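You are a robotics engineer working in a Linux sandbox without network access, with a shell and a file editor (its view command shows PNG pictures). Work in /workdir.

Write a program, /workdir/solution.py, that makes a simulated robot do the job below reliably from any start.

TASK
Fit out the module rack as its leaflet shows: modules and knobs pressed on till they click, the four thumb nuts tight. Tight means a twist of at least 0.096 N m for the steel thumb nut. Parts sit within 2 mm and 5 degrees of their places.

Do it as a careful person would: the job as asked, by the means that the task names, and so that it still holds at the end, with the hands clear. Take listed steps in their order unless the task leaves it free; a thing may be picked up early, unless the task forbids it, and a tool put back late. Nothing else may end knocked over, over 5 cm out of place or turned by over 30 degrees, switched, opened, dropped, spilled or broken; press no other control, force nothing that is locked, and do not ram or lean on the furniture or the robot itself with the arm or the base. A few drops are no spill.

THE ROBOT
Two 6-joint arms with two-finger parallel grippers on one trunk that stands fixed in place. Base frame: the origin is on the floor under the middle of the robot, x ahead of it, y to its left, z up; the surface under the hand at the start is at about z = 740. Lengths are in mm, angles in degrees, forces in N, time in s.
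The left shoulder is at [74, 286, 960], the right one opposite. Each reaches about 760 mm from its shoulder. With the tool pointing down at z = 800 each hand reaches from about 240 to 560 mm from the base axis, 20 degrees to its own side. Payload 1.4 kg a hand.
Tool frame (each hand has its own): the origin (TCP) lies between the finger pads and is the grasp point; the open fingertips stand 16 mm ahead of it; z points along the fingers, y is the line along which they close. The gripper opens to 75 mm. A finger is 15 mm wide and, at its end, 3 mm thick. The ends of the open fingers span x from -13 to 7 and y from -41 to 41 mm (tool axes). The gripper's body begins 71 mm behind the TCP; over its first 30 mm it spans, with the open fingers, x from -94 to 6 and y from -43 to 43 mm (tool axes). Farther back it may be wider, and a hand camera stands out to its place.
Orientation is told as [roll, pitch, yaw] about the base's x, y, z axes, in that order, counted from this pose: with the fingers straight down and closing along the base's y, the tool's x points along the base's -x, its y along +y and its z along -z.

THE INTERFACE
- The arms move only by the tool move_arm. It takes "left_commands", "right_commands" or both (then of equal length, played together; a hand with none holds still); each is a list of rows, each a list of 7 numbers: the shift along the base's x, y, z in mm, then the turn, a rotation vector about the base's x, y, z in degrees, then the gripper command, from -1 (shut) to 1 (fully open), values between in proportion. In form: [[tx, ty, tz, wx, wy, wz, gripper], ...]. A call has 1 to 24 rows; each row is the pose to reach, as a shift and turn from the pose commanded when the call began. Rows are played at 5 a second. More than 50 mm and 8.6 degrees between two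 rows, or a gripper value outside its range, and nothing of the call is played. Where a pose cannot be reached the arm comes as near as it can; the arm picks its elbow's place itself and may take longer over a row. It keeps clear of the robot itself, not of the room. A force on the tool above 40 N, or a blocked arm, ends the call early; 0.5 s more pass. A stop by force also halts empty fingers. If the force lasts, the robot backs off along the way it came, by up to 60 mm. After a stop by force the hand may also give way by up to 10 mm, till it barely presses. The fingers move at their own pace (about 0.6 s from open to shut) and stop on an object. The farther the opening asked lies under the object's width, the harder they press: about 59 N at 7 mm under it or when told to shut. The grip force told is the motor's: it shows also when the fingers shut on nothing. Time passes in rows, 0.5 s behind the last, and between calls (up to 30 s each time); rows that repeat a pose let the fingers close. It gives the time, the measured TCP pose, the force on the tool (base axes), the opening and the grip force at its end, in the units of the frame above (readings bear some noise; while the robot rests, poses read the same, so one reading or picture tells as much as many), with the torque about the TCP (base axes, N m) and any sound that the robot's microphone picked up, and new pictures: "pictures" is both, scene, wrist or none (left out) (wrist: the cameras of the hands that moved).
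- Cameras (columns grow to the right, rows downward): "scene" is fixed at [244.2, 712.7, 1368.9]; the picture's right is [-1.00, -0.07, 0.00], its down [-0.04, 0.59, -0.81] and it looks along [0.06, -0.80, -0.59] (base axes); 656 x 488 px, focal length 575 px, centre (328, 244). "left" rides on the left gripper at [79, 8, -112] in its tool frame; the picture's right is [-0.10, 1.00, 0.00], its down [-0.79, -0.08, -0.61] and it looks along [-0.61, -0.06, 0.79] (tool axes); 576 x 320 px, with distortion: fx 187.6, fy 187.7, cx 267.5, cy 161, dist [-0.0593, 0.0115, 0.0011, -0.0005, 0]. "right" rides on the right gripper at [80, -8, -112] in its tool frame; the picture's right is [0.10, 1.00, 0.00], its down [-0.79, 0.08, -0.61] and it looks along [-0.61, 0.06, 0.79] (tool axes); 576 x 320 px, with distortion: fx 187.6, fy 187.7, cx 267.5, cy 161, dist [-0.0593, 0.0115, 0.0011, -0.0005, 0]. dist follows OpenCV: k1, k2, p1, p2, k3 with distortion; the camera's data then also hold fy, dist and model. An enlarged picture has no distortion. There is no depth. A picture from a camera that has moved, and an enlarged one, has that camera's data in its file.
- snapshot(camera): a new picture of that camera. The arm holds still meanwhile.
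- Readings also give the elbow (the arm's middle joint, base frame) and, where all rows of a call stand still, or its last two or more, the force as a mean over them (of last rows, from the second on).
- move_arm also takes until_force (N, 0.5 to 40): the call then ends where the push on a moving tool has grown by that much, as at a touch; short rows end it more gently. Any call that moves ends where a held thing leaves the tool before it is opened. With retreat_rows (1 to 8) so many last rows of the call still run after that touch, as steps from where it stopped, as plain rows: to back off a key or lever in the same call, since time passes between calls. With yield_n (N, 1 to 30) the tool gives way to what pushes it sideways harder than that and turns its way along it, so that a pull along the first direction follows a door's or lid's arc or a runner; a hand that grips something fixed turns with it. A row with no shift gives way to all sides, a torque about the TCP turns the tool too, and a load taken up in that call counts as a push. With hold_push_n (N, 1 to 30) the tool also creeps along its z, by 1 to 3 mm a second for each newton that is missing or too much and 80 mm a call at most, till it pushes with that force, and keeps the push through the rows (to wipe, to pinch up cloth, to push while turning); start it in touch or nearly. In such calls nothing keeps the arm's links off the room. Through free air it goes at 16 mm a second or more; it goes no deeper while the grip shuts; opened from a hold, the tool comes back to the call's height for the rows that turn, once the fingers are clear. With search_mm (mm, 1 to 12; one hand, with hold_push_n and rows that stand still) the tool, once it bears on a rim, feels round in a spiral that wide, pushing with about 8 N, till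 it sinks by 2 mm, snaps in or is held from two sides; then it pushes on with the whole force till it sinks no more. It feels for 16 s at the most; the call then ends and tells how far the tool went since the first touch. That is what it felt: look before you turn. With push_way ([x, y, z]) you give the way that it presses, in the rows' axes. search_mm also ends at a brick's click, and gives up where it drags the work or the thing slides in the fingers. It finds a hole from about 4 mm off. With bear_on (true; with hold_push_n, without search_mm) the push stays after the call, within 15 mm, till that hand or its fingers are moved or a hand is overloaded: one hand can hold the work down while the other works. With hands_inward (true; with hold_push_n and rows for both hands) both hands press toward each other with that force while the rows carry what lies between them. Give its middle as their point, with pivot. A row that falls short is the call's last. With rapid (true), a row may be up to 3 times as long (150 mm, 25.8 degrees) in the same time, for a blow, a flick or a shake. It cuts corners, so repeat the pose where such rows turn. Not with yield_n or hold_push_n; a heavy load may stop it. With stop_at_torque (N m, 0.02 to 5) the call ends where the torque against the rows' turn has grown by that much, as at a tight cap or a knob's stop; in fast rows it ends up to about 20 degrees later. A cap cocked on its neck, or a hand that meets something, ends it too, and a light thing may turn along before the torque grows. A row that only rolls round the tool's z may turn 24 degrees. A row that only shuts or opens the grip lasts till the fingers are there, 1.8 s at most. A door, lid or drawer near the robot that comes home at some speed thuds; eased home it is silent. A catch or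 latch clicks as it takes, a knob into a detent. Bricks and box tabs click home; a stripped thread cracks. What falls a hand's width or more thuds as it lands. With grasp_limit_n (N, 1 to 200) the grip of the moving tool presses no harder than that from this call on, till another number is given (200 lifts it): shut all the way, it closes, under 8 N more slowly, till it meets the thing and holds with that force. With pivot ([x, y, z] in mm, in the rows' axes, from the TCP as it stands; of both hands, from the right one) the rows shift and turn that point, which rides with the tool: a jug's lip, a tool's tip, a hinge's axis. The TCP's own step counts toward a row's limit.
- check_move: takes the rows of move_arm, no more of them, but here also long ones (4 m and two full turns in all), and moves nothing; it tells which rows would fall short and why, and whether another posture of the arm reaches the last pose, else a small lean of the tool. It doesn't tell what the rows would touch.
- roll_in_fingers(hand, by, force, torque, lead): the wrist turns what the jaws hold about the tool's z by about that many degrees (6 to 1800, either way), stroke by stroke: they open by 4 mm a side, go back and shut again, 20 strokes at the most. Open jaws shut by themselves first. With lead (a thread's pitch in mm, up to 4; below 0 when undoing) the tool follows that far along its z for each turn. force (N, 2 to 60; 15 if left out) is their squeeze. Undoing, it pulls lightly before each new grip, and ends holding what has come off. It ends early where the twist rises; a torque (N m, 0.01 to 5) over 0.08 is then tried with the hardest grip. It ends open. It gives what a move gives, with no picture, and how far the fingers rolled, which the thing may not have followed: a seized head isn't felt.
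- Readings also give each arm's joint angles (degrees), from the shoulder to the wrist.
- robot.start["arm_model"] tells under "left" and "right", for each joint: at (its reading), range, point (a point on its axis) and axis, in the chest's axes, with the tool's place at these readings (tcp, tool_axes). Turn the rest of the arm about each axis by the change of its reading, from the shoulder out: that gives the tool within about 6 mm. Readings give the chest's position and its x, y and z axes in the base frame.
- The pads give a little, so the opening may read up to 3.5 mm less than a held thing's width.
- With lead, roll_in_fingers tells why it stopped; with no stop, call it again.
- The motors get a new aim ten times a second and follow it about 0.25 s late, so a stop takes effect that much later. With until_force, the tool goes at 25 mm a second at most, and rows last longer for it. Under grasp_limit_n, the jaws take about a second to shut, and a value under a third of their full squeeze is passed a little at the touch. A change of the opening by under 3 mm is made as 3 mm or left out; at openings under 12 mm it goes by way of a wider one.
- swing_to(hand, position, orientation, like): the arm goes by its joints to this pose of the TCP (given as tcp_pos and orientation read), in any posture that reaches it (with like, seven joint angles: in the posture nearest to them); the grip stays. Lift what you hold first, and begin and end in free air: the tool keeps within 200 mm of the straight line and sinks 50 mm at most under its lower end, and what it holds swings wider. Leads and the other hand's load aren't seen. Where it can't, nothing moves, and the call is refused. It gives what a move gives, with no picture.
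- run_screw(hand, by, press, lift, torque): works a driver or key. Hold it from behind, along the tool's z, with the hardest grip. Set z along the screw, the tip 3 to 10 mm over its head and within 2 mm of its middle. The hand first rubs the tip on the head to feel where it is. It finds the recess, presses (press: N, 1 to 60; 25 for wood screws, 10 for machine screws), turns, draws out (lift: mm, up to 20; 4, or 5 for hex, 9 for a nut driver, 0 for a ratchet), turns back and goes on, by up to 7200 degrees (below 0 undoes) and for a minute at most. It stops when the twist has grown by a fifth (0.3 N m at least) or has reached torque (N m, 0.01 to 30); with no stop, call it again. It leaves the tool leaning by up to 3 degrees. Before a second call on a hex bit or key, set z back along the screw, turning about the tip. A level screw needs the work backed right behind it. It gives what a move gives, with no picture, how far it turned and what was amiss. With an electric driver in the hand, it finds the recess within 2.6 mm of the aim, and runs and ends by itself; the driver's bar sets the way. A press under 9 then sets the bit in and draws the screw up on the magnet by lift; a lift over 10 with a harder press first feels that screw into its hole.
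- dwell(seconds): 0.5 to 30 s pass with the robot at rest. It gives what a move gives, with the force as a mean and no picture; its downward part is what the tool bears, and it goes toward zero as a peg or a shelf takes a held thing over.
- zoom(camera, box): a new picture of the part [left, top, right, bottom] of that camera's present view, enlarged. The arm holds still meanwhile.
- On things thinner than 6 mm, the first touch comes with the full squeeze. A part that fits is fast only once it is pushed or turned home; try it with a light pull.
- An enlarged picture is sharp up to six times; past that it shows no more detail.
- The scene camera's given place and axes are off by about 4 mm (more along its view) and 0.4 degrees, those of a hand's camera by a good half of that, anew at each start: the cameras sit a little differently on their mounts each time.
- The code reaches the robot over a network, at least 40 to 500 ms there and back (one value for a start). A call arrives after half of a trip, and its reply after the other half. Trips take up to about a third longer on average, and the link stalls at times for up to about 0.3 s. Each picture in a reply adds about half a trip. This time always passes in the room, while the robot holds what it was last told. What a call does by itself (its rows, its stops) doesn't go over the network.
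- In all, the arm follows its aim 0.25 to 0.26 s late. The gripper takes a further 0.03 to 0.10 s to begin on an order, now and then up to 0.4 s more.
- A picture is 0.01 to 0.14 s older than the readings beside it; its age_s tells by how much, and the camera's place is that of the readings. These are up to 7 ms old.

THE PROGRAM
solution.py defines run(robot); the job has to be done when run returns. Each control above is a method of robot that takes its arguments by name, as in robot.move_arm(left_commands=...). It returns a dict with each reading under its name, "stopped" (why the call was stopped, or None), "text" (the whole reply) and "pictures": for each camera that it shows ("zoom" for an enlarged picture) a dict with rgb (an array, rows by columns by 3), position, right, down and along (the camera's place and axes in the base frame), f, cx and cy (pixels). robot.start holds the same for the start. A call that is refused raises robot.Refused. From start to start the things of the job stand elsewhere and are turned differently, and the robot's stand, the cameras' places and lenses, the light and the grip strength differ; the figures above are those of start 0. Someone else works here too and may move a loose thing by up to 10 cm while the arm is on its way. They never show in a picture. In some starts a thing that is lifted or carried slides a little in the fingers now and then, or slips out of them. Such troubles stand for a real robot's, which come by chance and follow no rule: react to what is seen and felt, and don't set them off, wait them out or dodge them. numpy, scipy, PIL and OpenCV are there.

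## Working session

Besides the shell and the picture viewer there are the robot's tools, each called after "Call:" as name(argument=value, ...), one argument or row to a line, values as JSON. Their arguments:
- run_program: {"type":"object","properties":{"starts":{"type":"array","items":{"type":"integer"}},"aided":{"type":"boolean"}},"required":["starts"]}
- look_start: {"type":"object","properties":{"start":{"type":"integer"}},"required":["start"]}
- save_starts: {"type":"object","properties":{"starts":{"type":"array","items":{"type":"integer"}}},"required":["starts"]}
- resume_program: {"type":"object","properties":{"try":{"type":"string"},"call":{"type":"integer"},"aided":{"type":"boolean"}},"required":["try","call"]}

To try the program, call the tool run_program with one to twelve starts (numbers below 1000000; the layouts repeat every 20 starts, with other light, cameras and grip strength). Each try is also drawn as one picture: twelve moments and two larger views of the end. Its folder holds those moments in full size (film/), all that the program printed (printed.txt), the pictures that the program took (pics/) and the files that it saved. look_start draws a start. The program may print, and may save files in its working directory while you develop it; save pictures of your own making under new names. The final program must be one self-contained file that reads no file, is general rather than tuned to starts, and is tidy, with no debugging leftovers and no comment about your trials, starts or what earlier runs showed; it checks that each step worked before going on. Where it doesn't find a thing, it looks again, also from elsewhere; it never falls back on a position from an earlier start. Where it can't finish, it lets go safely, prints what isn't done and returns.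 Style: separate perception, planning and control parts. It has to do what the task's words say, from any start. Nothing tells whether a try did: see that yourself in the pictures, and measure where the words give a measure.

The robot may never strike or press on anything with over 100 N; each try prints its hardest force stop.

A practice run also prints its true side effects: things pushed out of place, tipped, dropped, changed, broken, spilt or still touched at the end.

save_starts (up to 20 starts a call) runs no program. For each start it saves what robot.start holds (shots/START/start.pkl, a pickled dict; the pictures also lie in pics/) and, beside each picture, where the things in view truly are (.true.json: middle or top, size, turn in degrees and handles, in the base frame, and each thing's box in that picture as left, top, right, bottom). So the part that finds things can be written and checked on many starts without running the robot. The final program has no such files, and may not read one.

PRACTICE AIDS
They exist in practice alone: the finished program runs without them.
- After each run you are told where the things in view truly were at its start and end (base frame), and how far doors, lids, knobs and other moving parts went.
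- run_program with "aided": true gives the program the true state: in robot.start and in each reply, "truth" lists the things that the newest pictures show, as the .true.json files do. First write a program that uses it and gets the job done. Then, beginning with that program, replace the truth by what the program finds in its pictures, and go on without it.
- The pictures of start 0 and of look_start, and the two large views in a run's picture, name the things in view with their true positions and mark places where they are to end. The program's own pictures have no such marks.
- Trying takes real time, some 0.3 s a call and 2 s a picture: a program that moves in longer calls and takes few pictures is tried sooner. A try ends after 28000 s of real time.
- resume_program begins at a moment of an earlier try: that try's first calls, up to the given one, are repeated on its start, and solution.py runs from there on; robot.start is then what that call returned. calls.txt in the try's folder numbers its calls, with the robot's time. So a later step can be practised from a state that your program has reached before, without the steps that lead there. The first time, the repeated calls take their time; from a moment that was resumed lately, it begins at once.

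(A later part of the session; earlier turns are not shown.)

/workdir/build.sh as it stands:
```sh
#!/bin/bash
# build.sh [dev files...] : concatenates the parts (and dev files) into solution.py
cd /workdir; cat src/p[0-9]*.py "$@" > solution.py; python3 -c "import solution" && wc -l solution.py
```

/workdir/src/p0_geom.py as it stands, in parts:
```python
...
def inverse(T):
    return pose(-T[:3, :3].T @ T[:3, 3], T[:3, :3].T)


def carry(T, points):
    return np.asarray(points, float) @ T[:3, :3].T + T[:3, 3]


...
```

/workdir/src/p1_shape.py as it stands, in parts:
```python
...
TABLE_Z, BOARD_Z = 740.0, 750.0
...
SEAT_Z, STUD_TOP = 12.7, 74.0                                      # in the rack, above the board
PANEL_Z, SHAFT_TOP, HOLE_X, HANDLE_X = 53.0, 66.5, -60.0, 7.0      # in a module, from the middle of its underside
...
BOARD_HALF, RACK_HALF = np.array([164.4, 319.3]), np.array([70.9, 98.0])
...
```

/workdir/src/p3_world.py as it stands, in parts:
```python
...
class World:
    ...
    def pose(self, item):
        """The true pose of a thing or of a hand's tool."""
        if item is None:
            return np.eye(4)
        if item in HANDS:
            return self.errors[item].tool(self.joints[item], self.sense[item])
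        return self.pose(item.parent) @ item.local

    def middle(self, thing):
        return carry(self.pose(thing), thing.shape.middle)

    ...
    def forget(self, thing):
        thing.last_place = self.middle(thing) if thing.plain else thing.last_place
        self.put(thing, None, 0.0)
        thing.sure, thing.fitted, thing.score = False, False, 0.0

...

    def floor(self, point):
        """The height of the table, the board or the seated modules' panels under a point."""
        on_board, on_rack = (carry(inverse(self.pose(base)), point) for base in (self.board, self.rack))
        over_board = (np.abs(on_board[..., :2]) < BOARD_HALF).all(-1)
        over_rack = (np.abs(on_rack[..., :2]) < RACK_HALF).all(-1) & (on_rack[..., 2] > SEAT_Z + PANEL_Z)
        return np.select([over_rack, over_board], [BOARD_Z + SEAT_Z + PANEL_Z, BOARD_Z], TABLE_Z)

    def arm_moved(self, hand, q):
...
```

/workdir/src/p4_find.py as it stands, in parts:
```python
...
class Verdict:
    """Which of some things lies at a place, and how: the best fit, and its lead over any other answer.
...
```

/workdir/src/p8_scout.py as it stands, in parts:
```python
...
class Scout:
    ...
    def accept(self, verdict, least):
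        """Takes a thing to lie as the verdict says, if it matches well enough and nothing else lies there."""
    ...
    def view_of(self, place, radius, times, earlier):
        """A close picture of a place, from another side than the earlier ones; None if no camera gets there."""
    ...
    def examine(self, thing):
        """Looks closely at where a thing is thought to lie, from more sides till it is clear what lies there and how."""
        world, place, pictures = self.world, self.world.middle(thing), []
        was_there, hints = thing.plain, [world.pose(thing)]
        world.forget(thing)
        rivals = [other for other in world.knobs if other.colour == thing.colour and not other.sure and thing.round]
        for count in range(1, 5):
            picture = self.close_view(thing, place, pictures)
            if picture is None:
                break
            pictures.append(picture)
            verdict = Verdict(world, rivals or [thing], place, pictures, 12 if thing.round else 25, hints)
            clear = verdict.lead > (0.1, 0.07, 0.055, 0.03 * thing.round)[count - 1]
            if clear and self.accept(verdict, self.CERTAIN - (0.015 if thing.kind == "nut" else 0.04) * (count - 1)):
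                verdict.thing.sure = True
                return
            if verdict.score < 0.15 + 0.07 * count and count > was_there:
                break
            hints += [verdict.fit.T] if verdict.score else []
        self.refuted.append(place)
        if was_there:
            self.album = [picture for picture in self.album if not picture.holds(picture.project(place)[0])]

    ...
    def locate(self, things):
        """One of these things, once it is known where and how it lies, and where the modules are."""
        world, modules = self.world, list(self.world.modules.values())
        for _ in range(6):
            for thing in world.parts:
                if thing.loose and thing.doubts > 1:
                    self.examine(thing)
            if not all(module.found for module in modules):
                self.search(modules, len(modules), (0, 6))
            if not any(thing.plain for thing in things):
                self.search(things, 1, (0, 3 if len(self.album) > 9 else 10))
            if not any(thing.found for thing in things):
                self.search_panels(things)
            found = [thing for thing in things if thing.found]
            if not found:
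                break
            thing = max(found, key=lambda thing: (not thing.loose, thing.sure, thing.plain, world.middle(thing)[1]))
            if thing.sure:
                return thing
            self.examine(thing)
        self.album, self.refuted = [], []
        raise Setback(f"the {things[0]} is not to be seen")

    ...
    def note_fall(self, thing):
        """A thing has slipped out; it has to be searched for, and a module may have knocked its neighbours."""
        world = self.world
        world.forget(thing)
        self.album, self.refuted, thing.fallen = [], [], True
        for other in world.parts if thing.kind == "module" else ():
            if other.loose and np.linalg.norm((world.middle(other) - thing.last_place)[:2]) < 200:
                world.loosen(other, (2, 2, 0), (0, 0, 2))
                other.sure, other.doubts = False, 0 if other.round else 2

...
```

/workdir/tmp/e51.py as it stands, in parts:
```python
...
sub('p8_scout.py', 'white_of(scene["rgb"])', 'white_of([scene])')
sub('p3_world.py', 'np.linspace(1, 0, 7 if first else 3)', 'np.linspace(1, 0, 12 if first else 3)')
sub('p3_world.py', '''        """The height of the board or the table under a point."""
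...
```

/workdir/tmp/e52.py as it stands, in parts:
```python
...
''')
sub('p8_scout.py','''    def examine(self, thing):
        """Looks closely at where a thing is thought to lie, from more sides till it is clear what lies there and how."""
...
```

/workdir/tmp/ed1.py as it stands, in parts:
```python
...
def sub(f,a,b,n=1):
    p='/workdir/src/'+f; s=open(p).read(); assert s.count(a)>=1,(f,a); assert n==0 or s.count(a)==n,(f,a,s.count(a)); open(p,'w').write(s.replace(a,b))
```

Call:
run_program(
  starts=[364,371,366,363],
)

```text
start 364: the program ran to its end; ended at 1812 s after 807 calls; force stops 0; side effects: none; picture: runs/045_start364/film.png
truly, at the start (base frame, mm): red module middle [571.0, -225.0, 786.0], turned -90.0 degrees; large red knob middle [445.0, -172.0, 758.0], turned 114.0 degrees; small red knob middle [430.0, -34.0, 758.0], turned 125.0 degrees; steel thumb nut middle [394.0, 180.0, 756.0], turned -87.0 degrees; blue module middle [571.0, 190.0, 786.0], turned -90.0 degrees; large blue knob middle [384.0, 82.0, 758.0], turned -121.0 degrees; small blue knob middle [320.0, -240.0, 748.0], turned 91.0 degrees; steel thumb nut middle [387.0, 27.0, 756.0], turned 92.0 degrees; yellow module middle [571.0, -150.0, 786.0], turned -90.0 degrees; large yellow knob middle [440.0, 122.0, 758.0], turned 11.0 degrees; small yellow knob middle [453.0, 45.0, 758.0], turned -110.0 degrees; steel thumb nut middle [647.0, -104.0, 756.0], turned -43.0 degrees; green module middle [518.0, 259.0, 770.0], turned 104.0 degrees; large green knob middle [326.0, -129.0, 753.0], turned 72.0 degrees; small green knob middle [339.0, 139.0, 758.0], turned 25.0 degrees; steel thumb nut middle [588.0, -105.0, 756.0], turned 31.0 degrees
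truly, at the end (base frame, mm): red module middle [561.0, 83.0, 799.0], turned -90.0 degrees; large red knob middle [535.0, 83.0, 826.0], turned 161.0 degrees; small red knob middle [430.0, -34.0, 758.0], turned 125.0 degrees; steel thumb nut middle [501.0, 83.0, 822.0], turned -118.0 degrees; blue module middle [561.0, 41.0, 799.0], turned -90.0 degrees; large blue knob middle [535.0, 41.0, 826.0], turned 16.0 degrees; small blue knob middle [320.0, -240.0, 748.0], turned 91.0 degrees; steel thumb nut middle [538.0, -25.0, 822.0], turned 92.0 degrees; yellow module middle [561.0, -1.0, 799.0], turned -90.0 degrees; large yellow knob middle [440.0, 122.0, 758.0], turned 11.0 degrees; small yellow knob middle [607.0, -1.0, 826.0], turned -90.0 degrees; steel thumb nut middle [501.0, -43.0, 822.0], turned -28.0 degrees; green module middle [561.0, -43.0, 799.0], turned -90.0 degrees; large green knob middle [325.0, -129.0, 753.0], turned 75.0 degrees; small green knob middle [607.0, -43.0, 826.0], turned 44.0 degrees; steel thumb nut middle [519.0, -18.0, 825.0], turned -1.0 degrees
[580] Setback: the yellow small knob is not on its shaft.
[807] The rack is fitted out.

start 371: the program ran to its end; ended at 2321 s after 957 calls; force stops 0; side effects: none; picture: runs/045_start371/film.png
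truly, at the start (base frame, mm): red module middle [521.0, -325.0, 786.0], turned -90.0 degrees; large red knob middle [318.0, -180.0, 758.0], turned -84.0 degrees; small red knob middle [613.0, -29.0, 758.0], turned -103.0 degrees; steel thumb nut middle [377.0, -144.0, 756.0], turned -105.0 degrees; blue module middle [521.0, 90.0, 786.0], turned -90.0 degrees; large blue knob middle [428.0, 113.0, 758.0], turned 80.0 degrees; small blue knob middle [298.0, -113.0, 758.0], turned -170.0 degrees; steel thumb nut middle [611.0, 26.0, 756.0], turned 170.0 degrees; yellow module middle [513.0, -223.0, 770.0], turned 85.0 degrees; large yellow knob middle [407.0, -208.0, 758.0], turned 28.0 degrees; small yellow knob middle [359.0, -248.0, 758.0], turned 147.0 degrees; steel thumb nut middle [361.0, 104.0, 756.0], turned -136.0 degrees; green module middle [568.0, 178.0, 770.0], turned 54.0 degrees; large green knob middle [366.0, -303.0, 758.0], turned 96.0 degrees; small green knob middle [271.0, 102.0, 748.0], turned 104.0 degrees; steel thumb nut middle [354.0, 0.0, 756.0], turned -54.0 degrees
truly, at the end (base frame, mm): red module middle [477.0, -21.0, 799.0], turned -91.0 degrees; large red knob middle [451.0, -20.0, 826.0], turned -123.0 degrees; small red knob middle [613.0, -29.0, 758.0], turned -103.0 degrees; steel thumb nut middle [377.0, -144.0, 756.0], turned -105.0 degrees; blue module middle [476.0, -63.0, 799.0], turned -90.0 degrees; large blue knob middle [450.0, -62.0, 826.0], turned -68.0 degrees; small blue knob middle [298.0, -113.0, 758.0], turned -170.0 degrees; steel thumb nut middle [417.0, -20.0, 822.0], turned -132.0 degrees; yellow module middle [476.0, -105.0, 799.0], turned -90.0 degrees; large yellow knob middle [407.0, -208.0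, 758.0], turned 28.0 degrees; small yellow knob middle [522.0, -105.0, 826.0], turned 60.0 degrees; steel thumb nut middle [438.0, -125.0, 822.0], turned -62.0 degrees; green module middle [476.0, -147.0, 799.0], turned -90.0 degrees; large green knob middle [366.0, -303.0, 758.0], turned 96.0 degrees; small green knob middle [522.0, -147.0, 826.0], turned -177.0 degrees; steel thumb nut middle [416.0, -146.0, 822.0], turned 159.0 degrees
[154] Setback: the left arm stopped: stopped in row 9 (left hand): the held thing left the tool; the commanded pose is now the measured one.
[846] Setback: the thumb nut does not find its seat.
[957] The rack is fitted out.

start 366: the program ran to its end; ended at 2173 s after 851 calls; force stops 0; side effects: none; picture: runs/045_start366/film.png
truly, at the start (base frame, mm): red module middle [399.0, -254.0, 770.0], turned -96.0 degrees; large red knob middle [266.0, -3.0, 758.0], turned -104.0 degrees; small red knob middle [359.0, -50.0, 758.0], turned 47.0 degrees; steel thumb nut middle [257.0, 89.0, 756.0], turned -78.0 degrees; blue module middle [469.0, 216.0, 770.0], turned 22.0 degrees; large blue knob middle [277.0, 129.0, 758.0], turned -83.0 degrees; small blue knob middle [248.0, -137.0, 758.0], turned -57.0 degrees; yellow module middle [471.0, -150.0, 786.0], turned -90.0 degrees; large yellow knob middle [304.0, 172.0, 758.0], turned -177.0 degrees; small yellow knob middle [351.0, -100.0, 758.0], turned -35.0 degrees; steel thumb nut middle [374.0, -157.0, 756.0], turned -21.0 degrees; green module middle [357.0, 290.0, 770.0], turned -174.0 degrees; large green knob middle [240.0, -206.0, 758.0], turned -175.0 degrees; small green knob middle [559.0, 308.0, 758.0], turned 51.0 degrees; steel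 thumb nut middle [470.0, -101.0, 756.0], turned 7.0 degrees; module rack middle [461.0, 20.0, 787.0], turned -90.0 degrees
truly, at the end (base frame, mm): red module middle [461.0, 83.0, 799.0], turned -90.0 degrees; small red knob middle [359.0, -50.0, 758.0], turned 47.0 degrees; blue module middle [461.0, 41.0, 799.0], turned -90.0 degrees; large blue knob middle [435.0, 41.0, 826.0], turned -42.0 degrees; small blue knob middle [248.0, -137.0, 758.0], turned -57.0 degrees; steel thumb nut middle [401.0, -43.0, 822.0], turned 98.0 degrees; yellow module middle [461.0, -1.0, 799.0], turned -90.0 degrees; large yellow knob middle [304.0, 172.0, 758.0], turned -177.0 degrees; steel thumb nut middle [374.0, -157.0, 756.0], turned -21.0 degrees; green module middle [461.0, -43.0, 799.0], turned -90.0 degrees; large green knob middle [240.0, -206.0, 758.0], turned -175.0 degrees; small green knob middle [507.0, -43.0, 826.0], turned 58.0 degrees; steel thumb nut middle [409.0, -13.0, 822.0], turned -127.0 degrees; tape tray middle [304.0, 475.0, 765.0], turned -90.0 degrees; folded teal t-shirt middle [415.0, -479.0, 769.0], turned -89.0 degrees; folded teal t-shirt middle [432.0, -474.0, 749.0], turned -91.0 degrees
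[730] Setback: the thumb nut does not find its seat.
[851] The rack is fitted out.

start 363: the program ran to its end; ended at 1904 s after 785 calls; force stops 0; side effects: none; picture: runs/045_start363/film.png
truly, at the start (base frame, mm): red module middle [473.0, -200.0, 770.0], turned -91.0 degrees; large red knob middle [303.0, 123.0, 758.0], turned -69.0 degrees; small red knob middle [231.0, 204.0, 758.0], turned -97.0 degrees; steel thumb nut middle [513.0, 160.0, 756.0], turned 35.0 degrees; blue module middle [421.0, 240.0, 786.0], turned -90.0 degrees; large blue knob middle [236.0, 270.0, 758.0], turned 90.0 degrees; small blue knob middle [205.0, -115.0, 758.0], turned 167.0 degrees; steel thumb nut middle [306.0, -112.0, 756.0], turned -105.0 degrees; yellow module middle [421.0, -100.0, 786.0], turned -90.0 degrees; large yellow knob middle [418.0, 196.0, 758.0], turned -93.0 degrees; small yellow knob middle [265.0, 219.0, 758.0], turned 148.0 degrees; steel thumb nut middle [209.0, 1.0, 756.0], turned -99.0 degrees; green module middle [304.0, 323.0, 770.0], turned 5.0 degrees; large green knob middle [279.0, -215.0, 758.0], turned 99.0 degrees; small green knob middle [459.0, 355.0, 758.0], turned -52.0 degrees; steel thumb nut middle [314.0, 77.0, 756.0], turned -78.0 degrees
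truly, at the end (base frame, mm): red module middle [411.0, 133.0, 799.0], turned -90.0 degrees; large red knob middle [385.0, 133.0, 826.0], turned 73.0 degrees; small red knob middle [231.0, 204.0, 758.0], turned -97.0 degrees; steel thumb nut middle [351.0, 7.0, 822.0], turned 108.0 degrees; blue module middle [411.0, 91.0, 799.0], turned -90.0 degrees; small blue knob middle [205.0, -115.0, 758.0], turned 167.0 degrees; steel thumb nut middle [363.0, 40.0, 822.0], turned 157.0 degrees; yellow module middle [411.0, 49.0, 799.0], turned -90.0 degrees; large yellow knob middle [418.0, 196.0, 758.0], turned -93.0 degrees; small yellow knob middle [457.0, 49.0, 826.0], turned -93.0 degrees; steel thumb nut middle [209.0, 1.0, 756.0], turned -99.0 degrees; green module middle [411.0, 7.0, 799.0], turned -90.0 degrees; large green knob middle [279.0, -215.0, 758.0], turned 99.0 degrees; steel thumb nut middle [351.0, 133.0, 822.0], turned 55.0 degrees; tape tray middle [254.0, 525.0, 765.0], turned -90.0 degrees; folded teal t-shirt middle [365.0, -429.0, 769.0], turned -89.0 degrees
[283] Setback: the thumb nut is not as it was last seen.
[671] Setback: the thumb nut is not as it was last seen.
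[785] The rack is fitted out.
```

```bash
cd /workdir; for s in 364 371 366 363; do echo == $s; awk '/refit/{if($3>b)b=$3;next} /RECHECKED/{print $0, "best", b; b=0; next} /LET GO|PANELS|PRINT|PUSHED|PUSHPLAN/{print}' runs/045_start$s/trace.txt | cut -c1-130; done; awk -F'[][]' '$2>=555 && $2<=600' runs/045_start364/trace.txt | grep -v verdict | cut -c1-170 | head -60
```

```text
== 364
[268]  RECHECKED thumb nut 4.67 best 0.68
[353] LET GO beside
[360]  RECHECKED blue large knob LOST best 0.18
[391]  PANELS blue large knob [array([-28.,  36.,  74.])] cpu 2.22
[463]  RECHECKED red large knob 1.84 best 0.72
[481] LET GO beside
[491]  RECHECKED yellow small knob LOST best 0.21
[523]  PANELS yellow small knob [array([48., -8., 74.])] cpu 2.13
[580] PRINT Setback: the yellow small knob is not on its shaft.
[648]  RECHECKED green small knob 3.49 best 0.70
[662] LET GO beside
[669]  RECHECKED thumb nut LOST best 0.23
[698]  RECHECKED thumb nut LOST best 0.32
[807] PRINT The rack is fitted out.
== 371
[154] PRINT Setback: the left arm stopped: stopped in row 9 (left hand): the held thing left the tool; the commanded pose is now t
[303]  RECHECKED thumb nut 5.29 best 0.68
[383] LET GO beside
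[390]  RECHECKED blue large knob LOST best 0.15
[420]  PANELS blue large knob [array([-25.,  36.,  74.])] cpu 2.00
[481]  RECHECKED red large knob 2.52 best 0.65
[496] LET GO beside
[503]  RECHECKED yellow small knob LOST best 0.23
[568]  PANELS yellow small knob [array([ 54., -33.,  73.])] cpu 3.83
[595]  PANELS yellow small knob [array([42., -6., 74.])] cpu 3.79
[699]  RECHECKED green small knob 2.63 best 0.71
[725] LET GO beside
[732]  RECHECKED thumb nut LOST best 0.21
[846] PRINT Setback: the thumb nut does not find its seat.
[957] PRINT The rack is fitted out.
== 366
[304]  RECHECKED thumb nut 5.63 best 0.71
[382] LET GO beside
[389]  RECHECKED blue large knob LOST best 0.11
[417]  PANELS blue large knob [array([-25.,  36.,  74.])] cpu 2.04
[484]  RECHECKED red large knob 2.35 best 0.72
[508] LET GO beside
[515]  RECHECKED yellow small knob LOST best 0.23
[543]  PANELS yellow small knob [array([46., -8., 74.])] cpu 2.00
[608]  RECHECKED green small knob 1.70 best 0.72
[623] LET GO beside
[630]  RECHECKED thumb nut LOST best 0.24
[730] PRINT Setback: the thumb nut does not find its seat.
[851] PRINT The rack is fitted out.
== 363
[283] PRINT Setback: the thumb nut is not as it was last seen.
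[317]  RECHECKED thumb nut 6.27 best 0.73
[397] LET GO beside
[404]  RECHECKED blue large knob LOST best 0.13
[428]  PANELS blue large knob [array([-27.,  37.,  74.])] cpu 2.12
[489]  RECHECKED red large knob 2.36 best 0.63
[504] LET GO beside
[511]  RECHECKED yellow small knob LOST best 0.15
[537]  PANELS yellow small knob [array([43., -2., 73.])] cpu 2.02
[642]  RECHECKED green small knob 1.56 best 0.74
[655] LET GO beside
[662]  RECHECKED thumb nut LOST best 0.23
[671] PRINT Setback: the thumb nut is not as it was last seen.
[785] PRINT The rack is fitted out.
[555]    press (3.0,) [ 0.2 -0.7  4.9  0.  -0.1 -0.1] gap [ 0.2 -0.7  8.5] F[-1.6 -0.6  3.3] Mz -0.01 op 14.8
[556]    dip [ 0.   1.  -2.9 -0.1 -0.1  0.1] gap [-0.3  1.1  9.3] F[-1.5 -1.9  3.3] Mz 0.04 op 14.8
[557]    press (3.0,) [-0.7  1.5  5.4  0.  -0.   0.2] gap [-0.7  1.5  8.9] F[0.5 0.2 4.1] Mz 0.01 op 14.8
[558]    go [-2.1 -0.5 -8.4 -0.5  0.9  0. ]
[559]     see r f739 cam [-0.4  0.3 -1.   0.   0.1  0. ] rm0.63 bm0.66 ym0.65 gm0.68 ysk0.66 held [ 0.  -0.1  0.  -0.2 -0.2  0.2]
[560]    dip [ 1.5  0.2 -1.4  0.  -0.4  0. ] gap [ 0.9 -0.1 11.4] F[-0.1 -0.1  1.9] Mz 0.05 op 14.8
[561]    dip [ 0.7 -0.3 -2.   0.3 -0.4 -0.1] gap [-0.5 -0.6 10.2] F[ 1.8 -0.2  1.8] Mz 0.06 op 14.8
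[562]    press (3.0,) [-1.6 -1.1  4.8  0.1 -0.1 -0.1] gap [-1.5 -1.1  8.2] F[-2.7 -1.4  3.6] Mz 0.01 op 14.8
[563]    dip [-0.3 -0.5 -3.1  0.1 -0.4  0.1] gap [-0.9 -0.3  9. ] F[1.3 0.  1.8] Mz -0.02 op 14.8
[564]    press (3.0,) [-1.5 -0.6  4.7 -0.  -0.3  0.1] gap [-1.4 -0.6  8.1] F[-0.9 -0.3  2.2] Mz -0.02 op 14.8
[565]    dip [ 0.4 -0.2 -1.2  0.1 -0.3  0. ] gap [ 0.3  0.5 10.9] F[-0.3  0.2  1.8] Mz 0.01 op 14.8
[566]    dip [ 0.4  1.2 -0.3  0.2 -0.3  0.2] gap [ 0.4  2.  11.2] F[1.  0.2 1.4] Mz 0.06 op 14.8
[567]    dip [ 1.2  0.9 -1.3  0.1 -0.4 -0.1] gap [0.1 1.  9.9] F[0.3 0.9 2.3] Mz 0.04 op 14.8
[568]    dip [ 0.8  1.2 -1.3  0.2 -0.4  0.1] gap [-0.8  1.1  9.7] F[3.4 2.4 2.1] Mz -0.02 op 14.8
[569]    go [-1.6  0.3 -3.4 -0.1  0.3  0.1]
[570]     see r f739 cam [ 0.   0.  -0.4 -0.1  0.1 -0. ] rm0.68 bm0.68 ym0.69 gm0.69 ysk0.62 held [-0.  0. -0.  0. -0. -0.]
[571]    dip [ 2.1 -0.5  2.2  0.2 -0.7 -0.3] gap [ 0.7  2.6 14.1] F[ 0.6 -0.5  1.8] Mz 0.03 op 14.8
[571]    felt 2.69
[572]    go [-4.2  1.7 -3.9 -0.4  1.   0.4]
[573]     see r f738 cam [ 0.3  0.3  1.1  0.  -0.  -0. ] rm0.63 bm0.66 ym0.70 gm0.65 ysk0.67 held [-0.1 -0.  -0.   0.  -0.1 -0. ]
[574]    dip [ 2.2  1.1  2.   0.4 -0.8  0.2] gap [ 2.  -0.5 15.2] F[-3.5 -1.1  1.8] Mz -0.06 op 14.8
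[575]    dip [ 2.1 -0.7 -1.8  0.1 -0.8 -0.2] gap [ 1.5 -2.6 12.5] F[0.5 0.1 2.2] Mz 0.06 op 14.8
[576]    press (3.0,) [-1.2 -3.4  2.3 -0.2 -0.  -0.2] gap [-1.1 -3.5  7.7] F[-2.7 -2.3  2.3] Mz 0.05 op 14.8
[577]    press (14, 0.0) [-0.7 -2.9  7.9  0.  -0.4 -0.1] gap [-0.6 -3.   8. ] F[-5.4 -2.9  0.4] Mz -0.05 op 14.8
[578]    press (20, 0.0) [ 0.8 -2.4  8.8  0.1 -0.7 -0.2] gap [ 1.  -2.4  8.9] F[-6.4 -3.4  0.4] Mz -0.02 op 14.8
[579]     ! {'stopped': 'stopped in row 12 (right hand): the arm was blocked; the commanded pose is now the measured one'}
[580]     see r f740 cam [ 0.6 -0.1  0.9  0.1 -0.2 -0.1] rm0.55 bm0.64 ym0.66 gm0.62 ysk0.68 held [-0.  -0.   0.2 -0.2 -0.3  0.2]
[580] PRINT Setback: the yellow small knob is not on its shaft.
[583]     see r f740 cam [-0.8  0.1 -0.4 -0.1  0.  -0. ] rm0.55 bm0.68 ym0.66 gm0.67 ysk0.58 held [-0.   0.1  0.1 -0.2 -0.2  0.2]
[583]  PLAN yellow small knob via cost 6.0/3.5 right w16/32 yaw56 tilt46 roll-0 -> [-118.   17.    2.] a20 yaw79 tilt30 roll-0 cpu 0
[586]     see r f352 cam [ 0.3 -1.   0.7  0.1 -0.1 -0. ] R0.70 B0.80 rm0.71 bm0.71 ym0.77 gm0.83 tn0.77 tn0.74 rlk0.68 blk0.75 ylk0.82 ysk0.68 gsk0.78 held [-0.2  0.1 -0.
[587]    go [-0.1  1.3  2.5  0.2 -0.   0.1]
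[588]     see r f740 cam [-1.  -0.3 -0.8 -0.   0.1 -0. ] R0.63 tn0.82 ylk0.80 ysk0.54 held [ 0.1  0.   0.3  0.  -0.3 -0. ]
[588]     find_held 0.51 [-1.  -4.2  2.7  2.   0.1 -0.2]
[589]    dip [ 0.7 -0.5 -2.  -0.2 -0.2 -0.2] F[1.  1.1 2.5] Mz 0.01 op 14.8
[590]    fingers F[-1.4 -1.   1.4] Mz -0.01 op 32.8 moved [-0.5 -0.3 -1.4]
[591]  SET yellow small knob 1350.50
[593]     see r f665 cam [-0.4  0.2  0.6 -0.  -0.   0.1] R0.60 ym0.63 tn0.70 ylk0.84
[593]  examined yellow small knob [-117.4   12.9    8.6] a0 0.83
[593]  PLAN yellow small knob final cost 7.5/1.6 right w16/32 yaw85 tilt38 roll-0 -> [ 46. -21.  67.] a0 yaw29 tilt38 roll0 cpu 0
[595]     see r f520 cam [ 0.9 -0.6 -0.4  0.1  0.1 -0.1] R0.64 bm0.60 ym0.70 tn0.75 ylk0.81 ysk0.47
[596]    go [ 0.3  1.3  4.9  0.1 -0.3 -0. ]
[597]     see r f729 cam [-0.7 -1.   0.1  0.1 -0.1 -0.1] R0.71 tn0.78 ylk0.80 ysk0.54
[598]    go [-2.1  1.3 -1.5  0.2  0.2  0.4]
[599]    dip [-0.5 -0.6 -0.7 -0.1 -0.1  0. ] F[-1.9 -0.3  3.2] Mz 0.07 op 31.8
[600]    fingers F[0.5 0.6 1.7] Mz 0.02 op 14.8 moved [ 1.3 -0.   0.2]
```

```bash
cd /workdir; grep -h "verdict.* 35 n\|PANELS" runs/045_start*/trace.txt runs/044_start37*/trace.txt | grep -v module | cut -c1-120; awk -F'[][]' '$2>=568 && $2<=580' runs/045_start371/trace.txt | grep "verdict\|examined" | cut -c1-120
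```

```text
[428]     verdict [-35.  -0.  73.] 35 n2 blue large knob a1 0.64 0.19
[428]  PANELS blue large knob [array([-27.,  37.,  74.])] cpu 2.12
[537]     verdict [35.  0. 73.] 35 n2 yellow small knob a89 0.58 0.21
[537]  PANELS yellow small knob [array([43., -2., 73.])] cpu 2.02
[391]     verdict [-35.   0.  73.] 35 n2 blue large knob a0 0.69 0.17
[391]  PANELS blue large knob [array([-28.,  36.,  74.])] cpu 2.22
[523]     verdict [35. -0. 73.] 35 n2 yellow small knob a0 0.69 0.13
[523]  PANELS yellow small knob [array([48., -8., 74.])] cpu 2.13
[417]     verdict [-35.   0.  73.] 35 n2 blue large knob a0 0.62 0.19
[417]  PANELS blue large knob [array([-25.,  36.,  74.])] cpu 2.04
[543]     verdict [35. -0. 73.] 35 n2 yellow small knob a0 0.61 0.14
[543]  PANELS yellow small knob [array([46., -8., 74.])] cpu 2.00
[420]     verdict [-35.   0.  73.] 35 n2 blue large knob a0 0.65 0.16
[420]  PANELS blue large knob [array([-25.,  36.,  74.])] cpu 2.00
[564]     verdict [-35. -64.  73.] 35 n2 yellow small knob a89 0.36 0.05
[568]     verdict [ 35. -64.  73.] 35 n2 yellow small knob a88 0.47 0.14
[568]  PANELS yellow small knob [array([ 54., -33.,  73.])] cpu 3.83
[589]     verdict [ 35. -64.  73.] 35 n2 yellow small knob a90 0.37 0.01
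[595]     verdict [35. -0. 73.] 35 n2 yellow small knob a0 0.65 0.17
[595]  PANELS yellow small knob [array([42., -6., 74.])] cpu 3.79
[434]     verdict [-35.  -0.  73.] 35 n2 blue large knob a0 0.71 0.23
[434]  PANELS blue large knob [array([-24.,  38.,  74.])] cpu 1.98
[507]     verdict [35. -0. 73.] 35 n2 yellow small knob a0 0.67 0.12
[507]  PANELS yellow small knob [array([65., -5., 74.])] cpu 2.39
[568]     verdict [ 35. -64.  73.] 35 n2 yellow small knob a88 0.47 0.14
[570]     verdict [ 54. -33.  73.] 12 n1 yellow small knob a90 0.33 0.01
[572]     verdict [ 54. -33.  73.] 12 n2 yellow small knob a90 0.35 0.02
[576]     verdict [ 54. -33.  73.] 12 n3 yellow small knob a90 0.32 0.02
[576]  examined yellow small knob REFUTED [ 53.6 -32.6  73.3]
[576]     verdict [-142. -254.    7.] 8 n3 thumb nut a90 0.24 0.00
[576]     verdict [-160. -316.    7.] 8 n3 thumb nut a90 0.35 0.00
[576]     verdict [-178. -338.   -3.] 8 n3 thumb nut a90 0.30 0.00
[576]     verdict [-204. -338.   -3.] 8 n3 thumb nut a180 0.23 0.00
[576]     verdict [-49. 340.  -3.] 8 n3 thumb nut a91 0.32 0.00
[576]     verdict [-184.  305.    7.] 8 n2 thumb nut a180 0.21 0.05
[576]     verdict [-120.  172.    7.] 8 n3 thumb nut a180 0.48 0.00
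[576]     verdict [-198.  172.   -3.] 8 n3 thumb nut a25 0.60 0.15
[576]     verdict [ 11. 341.  -3.] 8 n2 thumb nut a89 0.37 0.08
[576]     verdict [-86.  75.   7.] 8 n1 thumb nut a90 0.33 0.06
[576]     verdict [-66. 332.  -3.] 8 n3 thumb nut a134 0.38 0.04
[576]     verdict [-160.  332.   -3.] 8 n2 thumb nut a90 0.36 0.02
[576]     verdict [-70. 359.  -3.] 8 n1 thumb nut a90 0.67 0.10
[576]     verdict [-111.  356.   -3.] 8 n2 thumb nut a180 0.50 0.02
[576]     verdict [-139.  149.    7.] 8 n3 thumb nut a90 0.25 0.00
[576]     verdict [ -5. 330.  -3.] 8 n2 thumb nut a90 0.48 0.04
[576]     verdict [-193.   21.   -3.] 8 n2 thumb nut a89 0.38 0.04
[576]     verdict [-138.  359.   -3.] 8 n1 thumb nut a90 0.48 0.04
[576]     verdict [-176. -315.    7.] 8 n3 thumb nut a180 0.28 0.28
[576]     verdict [-179. -311.    7.] 8 n3 thumb nut a180 0.30 0.06
[576]     verdict [ -86. -326.   -3.] 8 n3 thumb nut a144 0.36 0.01
[576]     verdict [-135. -330.   -3.] 8 n3 thumb nut a90 0.33 0.03
[576]     verdict [  38. -332.   -3.] 8 n3 thumb nut a39 0.29 0.00
[576]     verdict [-64. 359.  -3.] 8 n1 thumb nut a90 0.67 0.09
[576]     verdict [ 11. 329.  -3.] 8 n2 thumb nut a90 0.44 0.07
[576]     verdict [125. 320.   7.] 8 n3 thumb nut a180 0.22 0.22
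[576]     verdict [-181.  317.    7.] 8 n2 thumb nut a0 0.25 0.05
[576]     verdict [-155.  326.   -3.] 8 n3 thumb nut a134 0.41 0.01
[576]     verdict [-131.  325.   -3.] 8 n3 thumb nut a90 0.38 0.01
```

```bash
cd /workdir/tmp; cat > e55.py <<'E'
from ed1 import sub
sub('p8_scout.py','''        else:
            world.forget(thing)
            self.album = []

    def search_panels(self, things):
        """Looks on the seated modules for a small part that has fallen there."""
        world, rack = self.world, self.world.pose(self.world.rack)
        places = carry(rack, [(x, y, SEAT_Z + PANEL_Z + 7) for x in (-35, 35) for y in (-64, 0, 64)])
        for thing in (thing for thing in things if thing.round and thing.last_place is not None):
            for place in sorted(places, key=lambda place: np.linalg.norm(place - thing.last_place)):
                pictures = []
                for _ in range(2):
                    pictures += filter(None, [self.view_of(place, 35, 3, pictures)])
                if self.accept(Verdict(world, [thing], place, pictures, 35), self.LIKELY):
                    return
''','''        else:
            self.note_fall(thing)

    def search_panels(self, thing):
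        """Looks on the seated modules for a small part that may have fallen there."""
        world = self.world
        places = carry(world.pose(world.rack), [(x, y, SEAT_Z + PANEL_Z + 7) for x in (-35, 35) for y in (-64, 0, 64)])
        for place in sorted(places, key=lambda place: np.linalg.norm(place - thing.last_place)):
            pictures = []
            for _ in range(2):
                pictures += filter(None, [self.view_of(place, 35, 3, pictures)])
            if self.accept(Verdict(world, [thing], place, pictures, 35), self.CERTAIN - 0.05):
                return
''')
sub('p8_scout.py','''            if not any(thing.found for thing in things):
                self.search_panels(things)
            found = [thing for thing in things if thing.found]
            if not found:
                break
            thing = max(found, key=lambda thing: (not thing.loose, thing.sure, thing.plain, world.middle(thing)[1]))
''','''            for thing in things:
                if thing.round and thing.fallen and not any(other.found for other in things):
                    self.search_panels(thing)
            found = [thing for thing in things if thing.found]
            if not found:
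                break
            thing = max(found, key=lambda thing: (not thing.loose, world.over_rack(world.middle(thing)), thing.sure, thing.plain,
                                                  world.middle(thing)[1]))
''')
sub('p8_scout.py','''        """A thing has slipped out; it has to be searched for, and a module may have knocked its neighbours."""
        world = self.world
        world.forget(thing)
        self.album, self.refuted, thing.fallen = [], [], True
''','''        """A thing is lost. A module may have knocked its neighbours; a small part on the rack would lie in the way."""
        world = self.world
        world.forget(thing)
        self.album, self.refuted, thing.fallen = [], [], True
        if thing.round and world.over_rack(thing.last_place):
            self.search_panels(thing)
''')
sub('p3_world.py','''    def floor(self, point):
        """The height of the table, the board or the seated modules' panels under a point."""
        on_board, on_rack = (carry(inverse(self.pose(base)), point) for base in (self.board, self.rack))
        over_board = (np.abs(on_board[..., :2]) < BOARD_HALF).all(-1)
        over_rack = (np.abs(on_rack[..., :2]) < RACK_HALF).all(-1) & (on_rack[..., 2] > SEAT_Z + PANEL_Z)
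        return np.select([over_rack, over_board], [BOARD_Z + SEAT_Z + PANEL_Z, BOARD_Z], TABLE_Z)
''','''    def over_rack(self, point):
        on_rack = carry(inverse(self.pose(self.rack)), point)
        return (np.abs(on_rack[..., :2]) < RACK_HALF).all(-1) & (on_rack[..., 2] > SEAT_Z + PANEL_Z)

    def floor(self, point):
        """The height of the table, the board or the seated modules' panels under a point."""
        over_board = (np.abs(carry(inverse(self.pose(self.board)), point)[..., :2]) < BOARD_HALF).all(-1)
        return np.select([self.over_rack(point), over_board], [BOARD_Z + SEAT_Z + PANEL_Z, BOARD_Z], TABLE_Z)
''')
E
python3 e55.py; cd ..; grep -n "fallen" src/*.py; sed -i "s/wrap(Scout, 'search_panels'.*/wrap(Scout, 'search_panels', lambda r, m, cpu, s, t: log(' PANELS', t, t.found and inrack(s.world, s.world.middle(t)).round(), 'cpu', cpu))/" tmp/dev.py; grep -n "def plan_snatch" -A48 src/p6_plan.py
```

```text
src/p3_world.py:32:        self.fallen = False             # whether it has slipped out of the fingers and lies as it fell
src/p4_find.py:175:    """Fits of a module that has fallen and may lean on anything: first by its colour, then by its edges."""
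src/p5_terrain.py:133:    astray = any(module.fallen and not module.sure for module in world.modules.values())
src/p8_scout.py:283:        """Looks on the seated modules for a small part that may have fallen there."""
src/p8_scout.py:305:                if thing.round and thing.fallen and not any(other.found for other in things):
src/p8_scout.py:324:        self.album, self.refuted, thing.fallen = [], [], True
src/p9_job.py:84:        thing.misses, thing.fallen = thing.misses[:-1], False
369:def plan_snatch(world, thing, rival=np.inf):
370-    """The best grip by friction alone on a thing, if it is clearly better than a pinch of the given cost."""
371-    limit = rival - (6 if thing.round else 11)
372-    grasps = [grasp for hand in HANDS for grasp in Snatching(world, thing, hand).grasps()] if limit > 0 else []
373-    return min((grasp for grasp in grasps if grasp.cost < limit), key=lambda grasp: grasp.cost, default=None)
374-
375-
376-def plan_clearing(world, thing, seat, hand):
377-    """A loose neighbour that keeps a thing from its way to the seat."""
378-    def gap(other):
379-        return np.linalg.norm(carry(world.pose(other), other.shape.skin[::5]) - world.middle(thing), axis=1).min()
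380-
381-    neighbours = sorted((other for other in world.parts if other.loose and other is not thing and gap(other) < 150), key=gap)
382-    for count in range(1, min(len(neighbours), 4) + 1):
383-        if Planner(world, thing, seat, hand, but=neighbours[:count]).next_move():
384-            return neighbours[count - 1]
385-    return None
386-
387-
388-def behind_rack(world, points):
389-    x, y, _ = carry(inverse(world.site), points).T
390-    return (x > 70) & (np.abs(y) < 115)
391-
392-
393-def cramped(world, thing):
394-    """Whether a small part lies so close behind the rack that it would be awkward to pinch past the modules."""
395-    if not (thing.loose and thing.round and behind_rack(world, world.middle(thing))):
396-        return False
397-    planner = Planner(world, thing, None, HANDS[0])
398-    planner.terrain = terrain_of(world, [thing, *world.modules.values()],
399-                                 [(module.shape, world.site @ seat_of(world, module, colour).local)
400-                                  for colour, module in world.modules.items()])
401-    return all(grasp.cost > AWKWARD for hand in HANDS for grasp in planner.grasps(hand))
402-
403-
404-def before_rack(world, thing):
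405-    """Whether a loose part lies where the rack is to be drawn, or too near to be picked up afterwards."""
406-    if not thing.loose:
407-        return False
408-    x, y, _ = carry(inverse(world.site) @ world.pose(thing), thing.shape.skin).T
409-    return ((x > -85 - RACK_SHIFT) & (x < 0) & (np.abs(y) < 104)).any()
410-
411-
412-def plan_drawing(world):
413-    """The hand, and the tool pose in which it pinches the middle wall of the empty rack; a low hand pulls best."""
414-    axes = tool_axes(0.0, np.arange(45, 14, -5) * DEG)
415-    tools = world.pose(world.rack) @ poses_of([10, 0, 48] - axes @ GRIP_POINT, axes)
416-    ends, options = shifted(tools, -RACK_SHIFT * world.site[:3, 0]), []
417-    for hand in HANDS:
```

```bash
cd /workdir; ./build.sh tmp/dev.py tmp/panel.py
```

```text
3156 solution.py
```

Call:
run_program(
  starts=[371,366],
)

```text
start 371: the program ran to its end; ended at 1642 s after 692 calls; force stops 0; side effects: none; picture: runs/046_start371/film.png
truly, at the start (base frame, mm): red module middle [521.0, -325.0, 786.0], turned -90.0 degrees; large red knob middle [318.0, -180.0, 758.0], turned -84.0 degrees; small red knob middle [613.0, -29.0, 758.0], turned -103.0 degrees; steel thumb nut middle [377.0, -144.0, 756.0], turned -105.0 degrees; blue module middle [521.0, 90.0, 786.0], turned -90.0 degrees; large blue knob middle [428.0, 113.0, 758.0], turned 80.0 degrees; small blue knob middle [298.0, -113.0, 758.0], turned -170.0 degrees; steel thumb nut middle [611.0, 26.0, 756.0], turned 170.0 degrees; yellow module middle [513.0, -223.0, 770.0], turned 85.0 degrees; large yellow knob middle [407.0, -208.0, 758.0], turned 28.0 degrees; small yellow knob middle [359.0, -248.0, 758.0], turned 147.0 degrees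; steel thumb nut middle [361.0, 104.0, 756.0], turned -136.0 degrees; green module middle [568.0, 178.0, 770.0], turned 54.0 degrees; large green knob middle [366.0, -303.0, 758.0], turned 96.0 degrees; small green knob middle [271.0, 102.0, 748.0], turned 104.0 degrees; steel thumb nut middle [354.0, 0.0, 756.0], turned -54.0 degrees
truly, at the end (base frame, mm): red module middle [475.0, -20.0, 799.0], turned -91.0 degrees; large red knob middle [449.0, -20.0, 826.0], turned -124.0 degrees; small red knob middle [613.0, -29.0, 758.0], turned -103.0 degrees; steel thumb nut middle [377.0, -144.0, 756.0], turned -105.0 degrees; blue module middle [474.0, -62.0, 799.0], turned -90.0 degrees; large blue knob middle [448.0, -62.0, 826.0], turned -30.0 degrees; small blue knob middle [298.0, -113.0, 758.0], turned -170.0 degrees; steel thumb nut middle [414.0, -146.0, 822.0], turned -122.0 degrees; yellow module middle [474.0, -104.0, 799.0], turned -91.0 degrees; large yellow knob middle [407.0, -208.0, 758.0], turned 28.0 degrees; small yellow knob middle [520.0, -105.0, 826.0], turned 135.0 degrees; steel thumb nut middle [415.0, -20.0, 822.0], turned -117.0 degrees; green module middle [474.0, -146.0, 799.0], turned -91.0 degrees; large green knob middle [366.0, -303.0, 758.0], turned 96.0 degrees; small green knob middle [520.0, -147.0, 826.0], turned -133.0 degrees; steel thumb nut middle [354.0, 0.0, 756.0], turned -54.0 degrees
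[692] The rack is fitted out.

start 366: the program ran to its end; ended at 1818 s after 702 calls; force stops 0; side effects: none; picture: runs/046_start366/film.png
truly, at the start (base frame, mm): red module middle [399.0, -254.0, 770.0], turned -96.0 degrees; large red knob middle [266.0, -3.0, 758.0], turned -104.0 degrees; small red knob middle [359.0, -50.0, 758.0], turned 47.0 degrees; steel thumb nut middle [257.0, 89.0, 756.0], turned -78.0 degrees; blue module middle [469.0, 216.0, 770.0], turned 22.0 degrees; large blue knob middle [277.0, 129.0, 758.0], turned -83.0 degrees; small blue knob middle [248.0, -137.0, 758.0], turned -57.0 degrees; yellow module middle [471.0, -150.0, 786.0], turned -90.0 degrees; large yellow knob middle [304.0, 172.0, 758.0], turned -177.0 degrees; small yellow knob middle [351.0, -100.0, 758.0], turned -35.0 degrees; steel thumb nut middle [374.0, -157.0, 756.0], turned -21.0 degrees; green module middle [357.0, 290.0, 770.0], turned -174.0 degrees; large green knob middle [240.0, -206.0, 758.0], turned -175.0 degrees; small green knob middle [559.0, 308.0, 758.0], turned 51.0 degrees; steel thumb nut middle [470.0, -101.0, 756.0], turned 7.0 degrees; module rack middle [461.0, 20.0, 787.0], turned -90.0 degrees
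truly, at the end (base frame, mm): red module middle [461.0, 83.0, 799.0], turned -90.0 degrees; small red knob middle [359.0, -50.0, 758.0], turned 47.0 degrees; blue module middle [461.0, 41.0, 799.0], turned -90.0 degrees; small blue knob middle [248.0, -137.0, 758.0], turned -57.0 degrees; steel thumb nut middle [401.0, -43.0, 822.0], turned 28.0 degrees; yellow module middle [461.0, -1.0, 799.0], turned -90.0 degrees; small yellow knob middle [507.0, -1.0, 826.0], turned -131.0 degrees; steel thumb nut middle [374.0, -157.0, 756.0], turned -21.0 degrees; green module middle [461.0, -43.0, 799.0], turned -90.0 degrees; large green knob middle [240.0, -206.0, 758.0], turned -175.0 degrees; small green knob middle [507.0, -43.0, 826.0], turned -30.0 degrees; steel thumb nut middle [470.0, -101.0, 756.0], turned 7.0 degrees; tape tray middle [304.0, 475.0, 765.0], turned -90.0 degrees; folded teal t-shirt middle [415.0, -479.0, 769.0], turned -89.0 degrees; folded teal t-shirt middle [432.0, -474.0, 749.0], turned -91.0 degrees; cassette middle [456.0, 405.0, 775.0], turned 177.0 degrees
[702] The rack is fitted out.
```

```bash
cd /workdir; ./build.sh tmp/dev.py; rm -rf src_047; cp -r src src_047; df -h /workdir | tail -1
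```

```text
3130 solution.py
/dev/vda        252G   13G   69G  16% /
```

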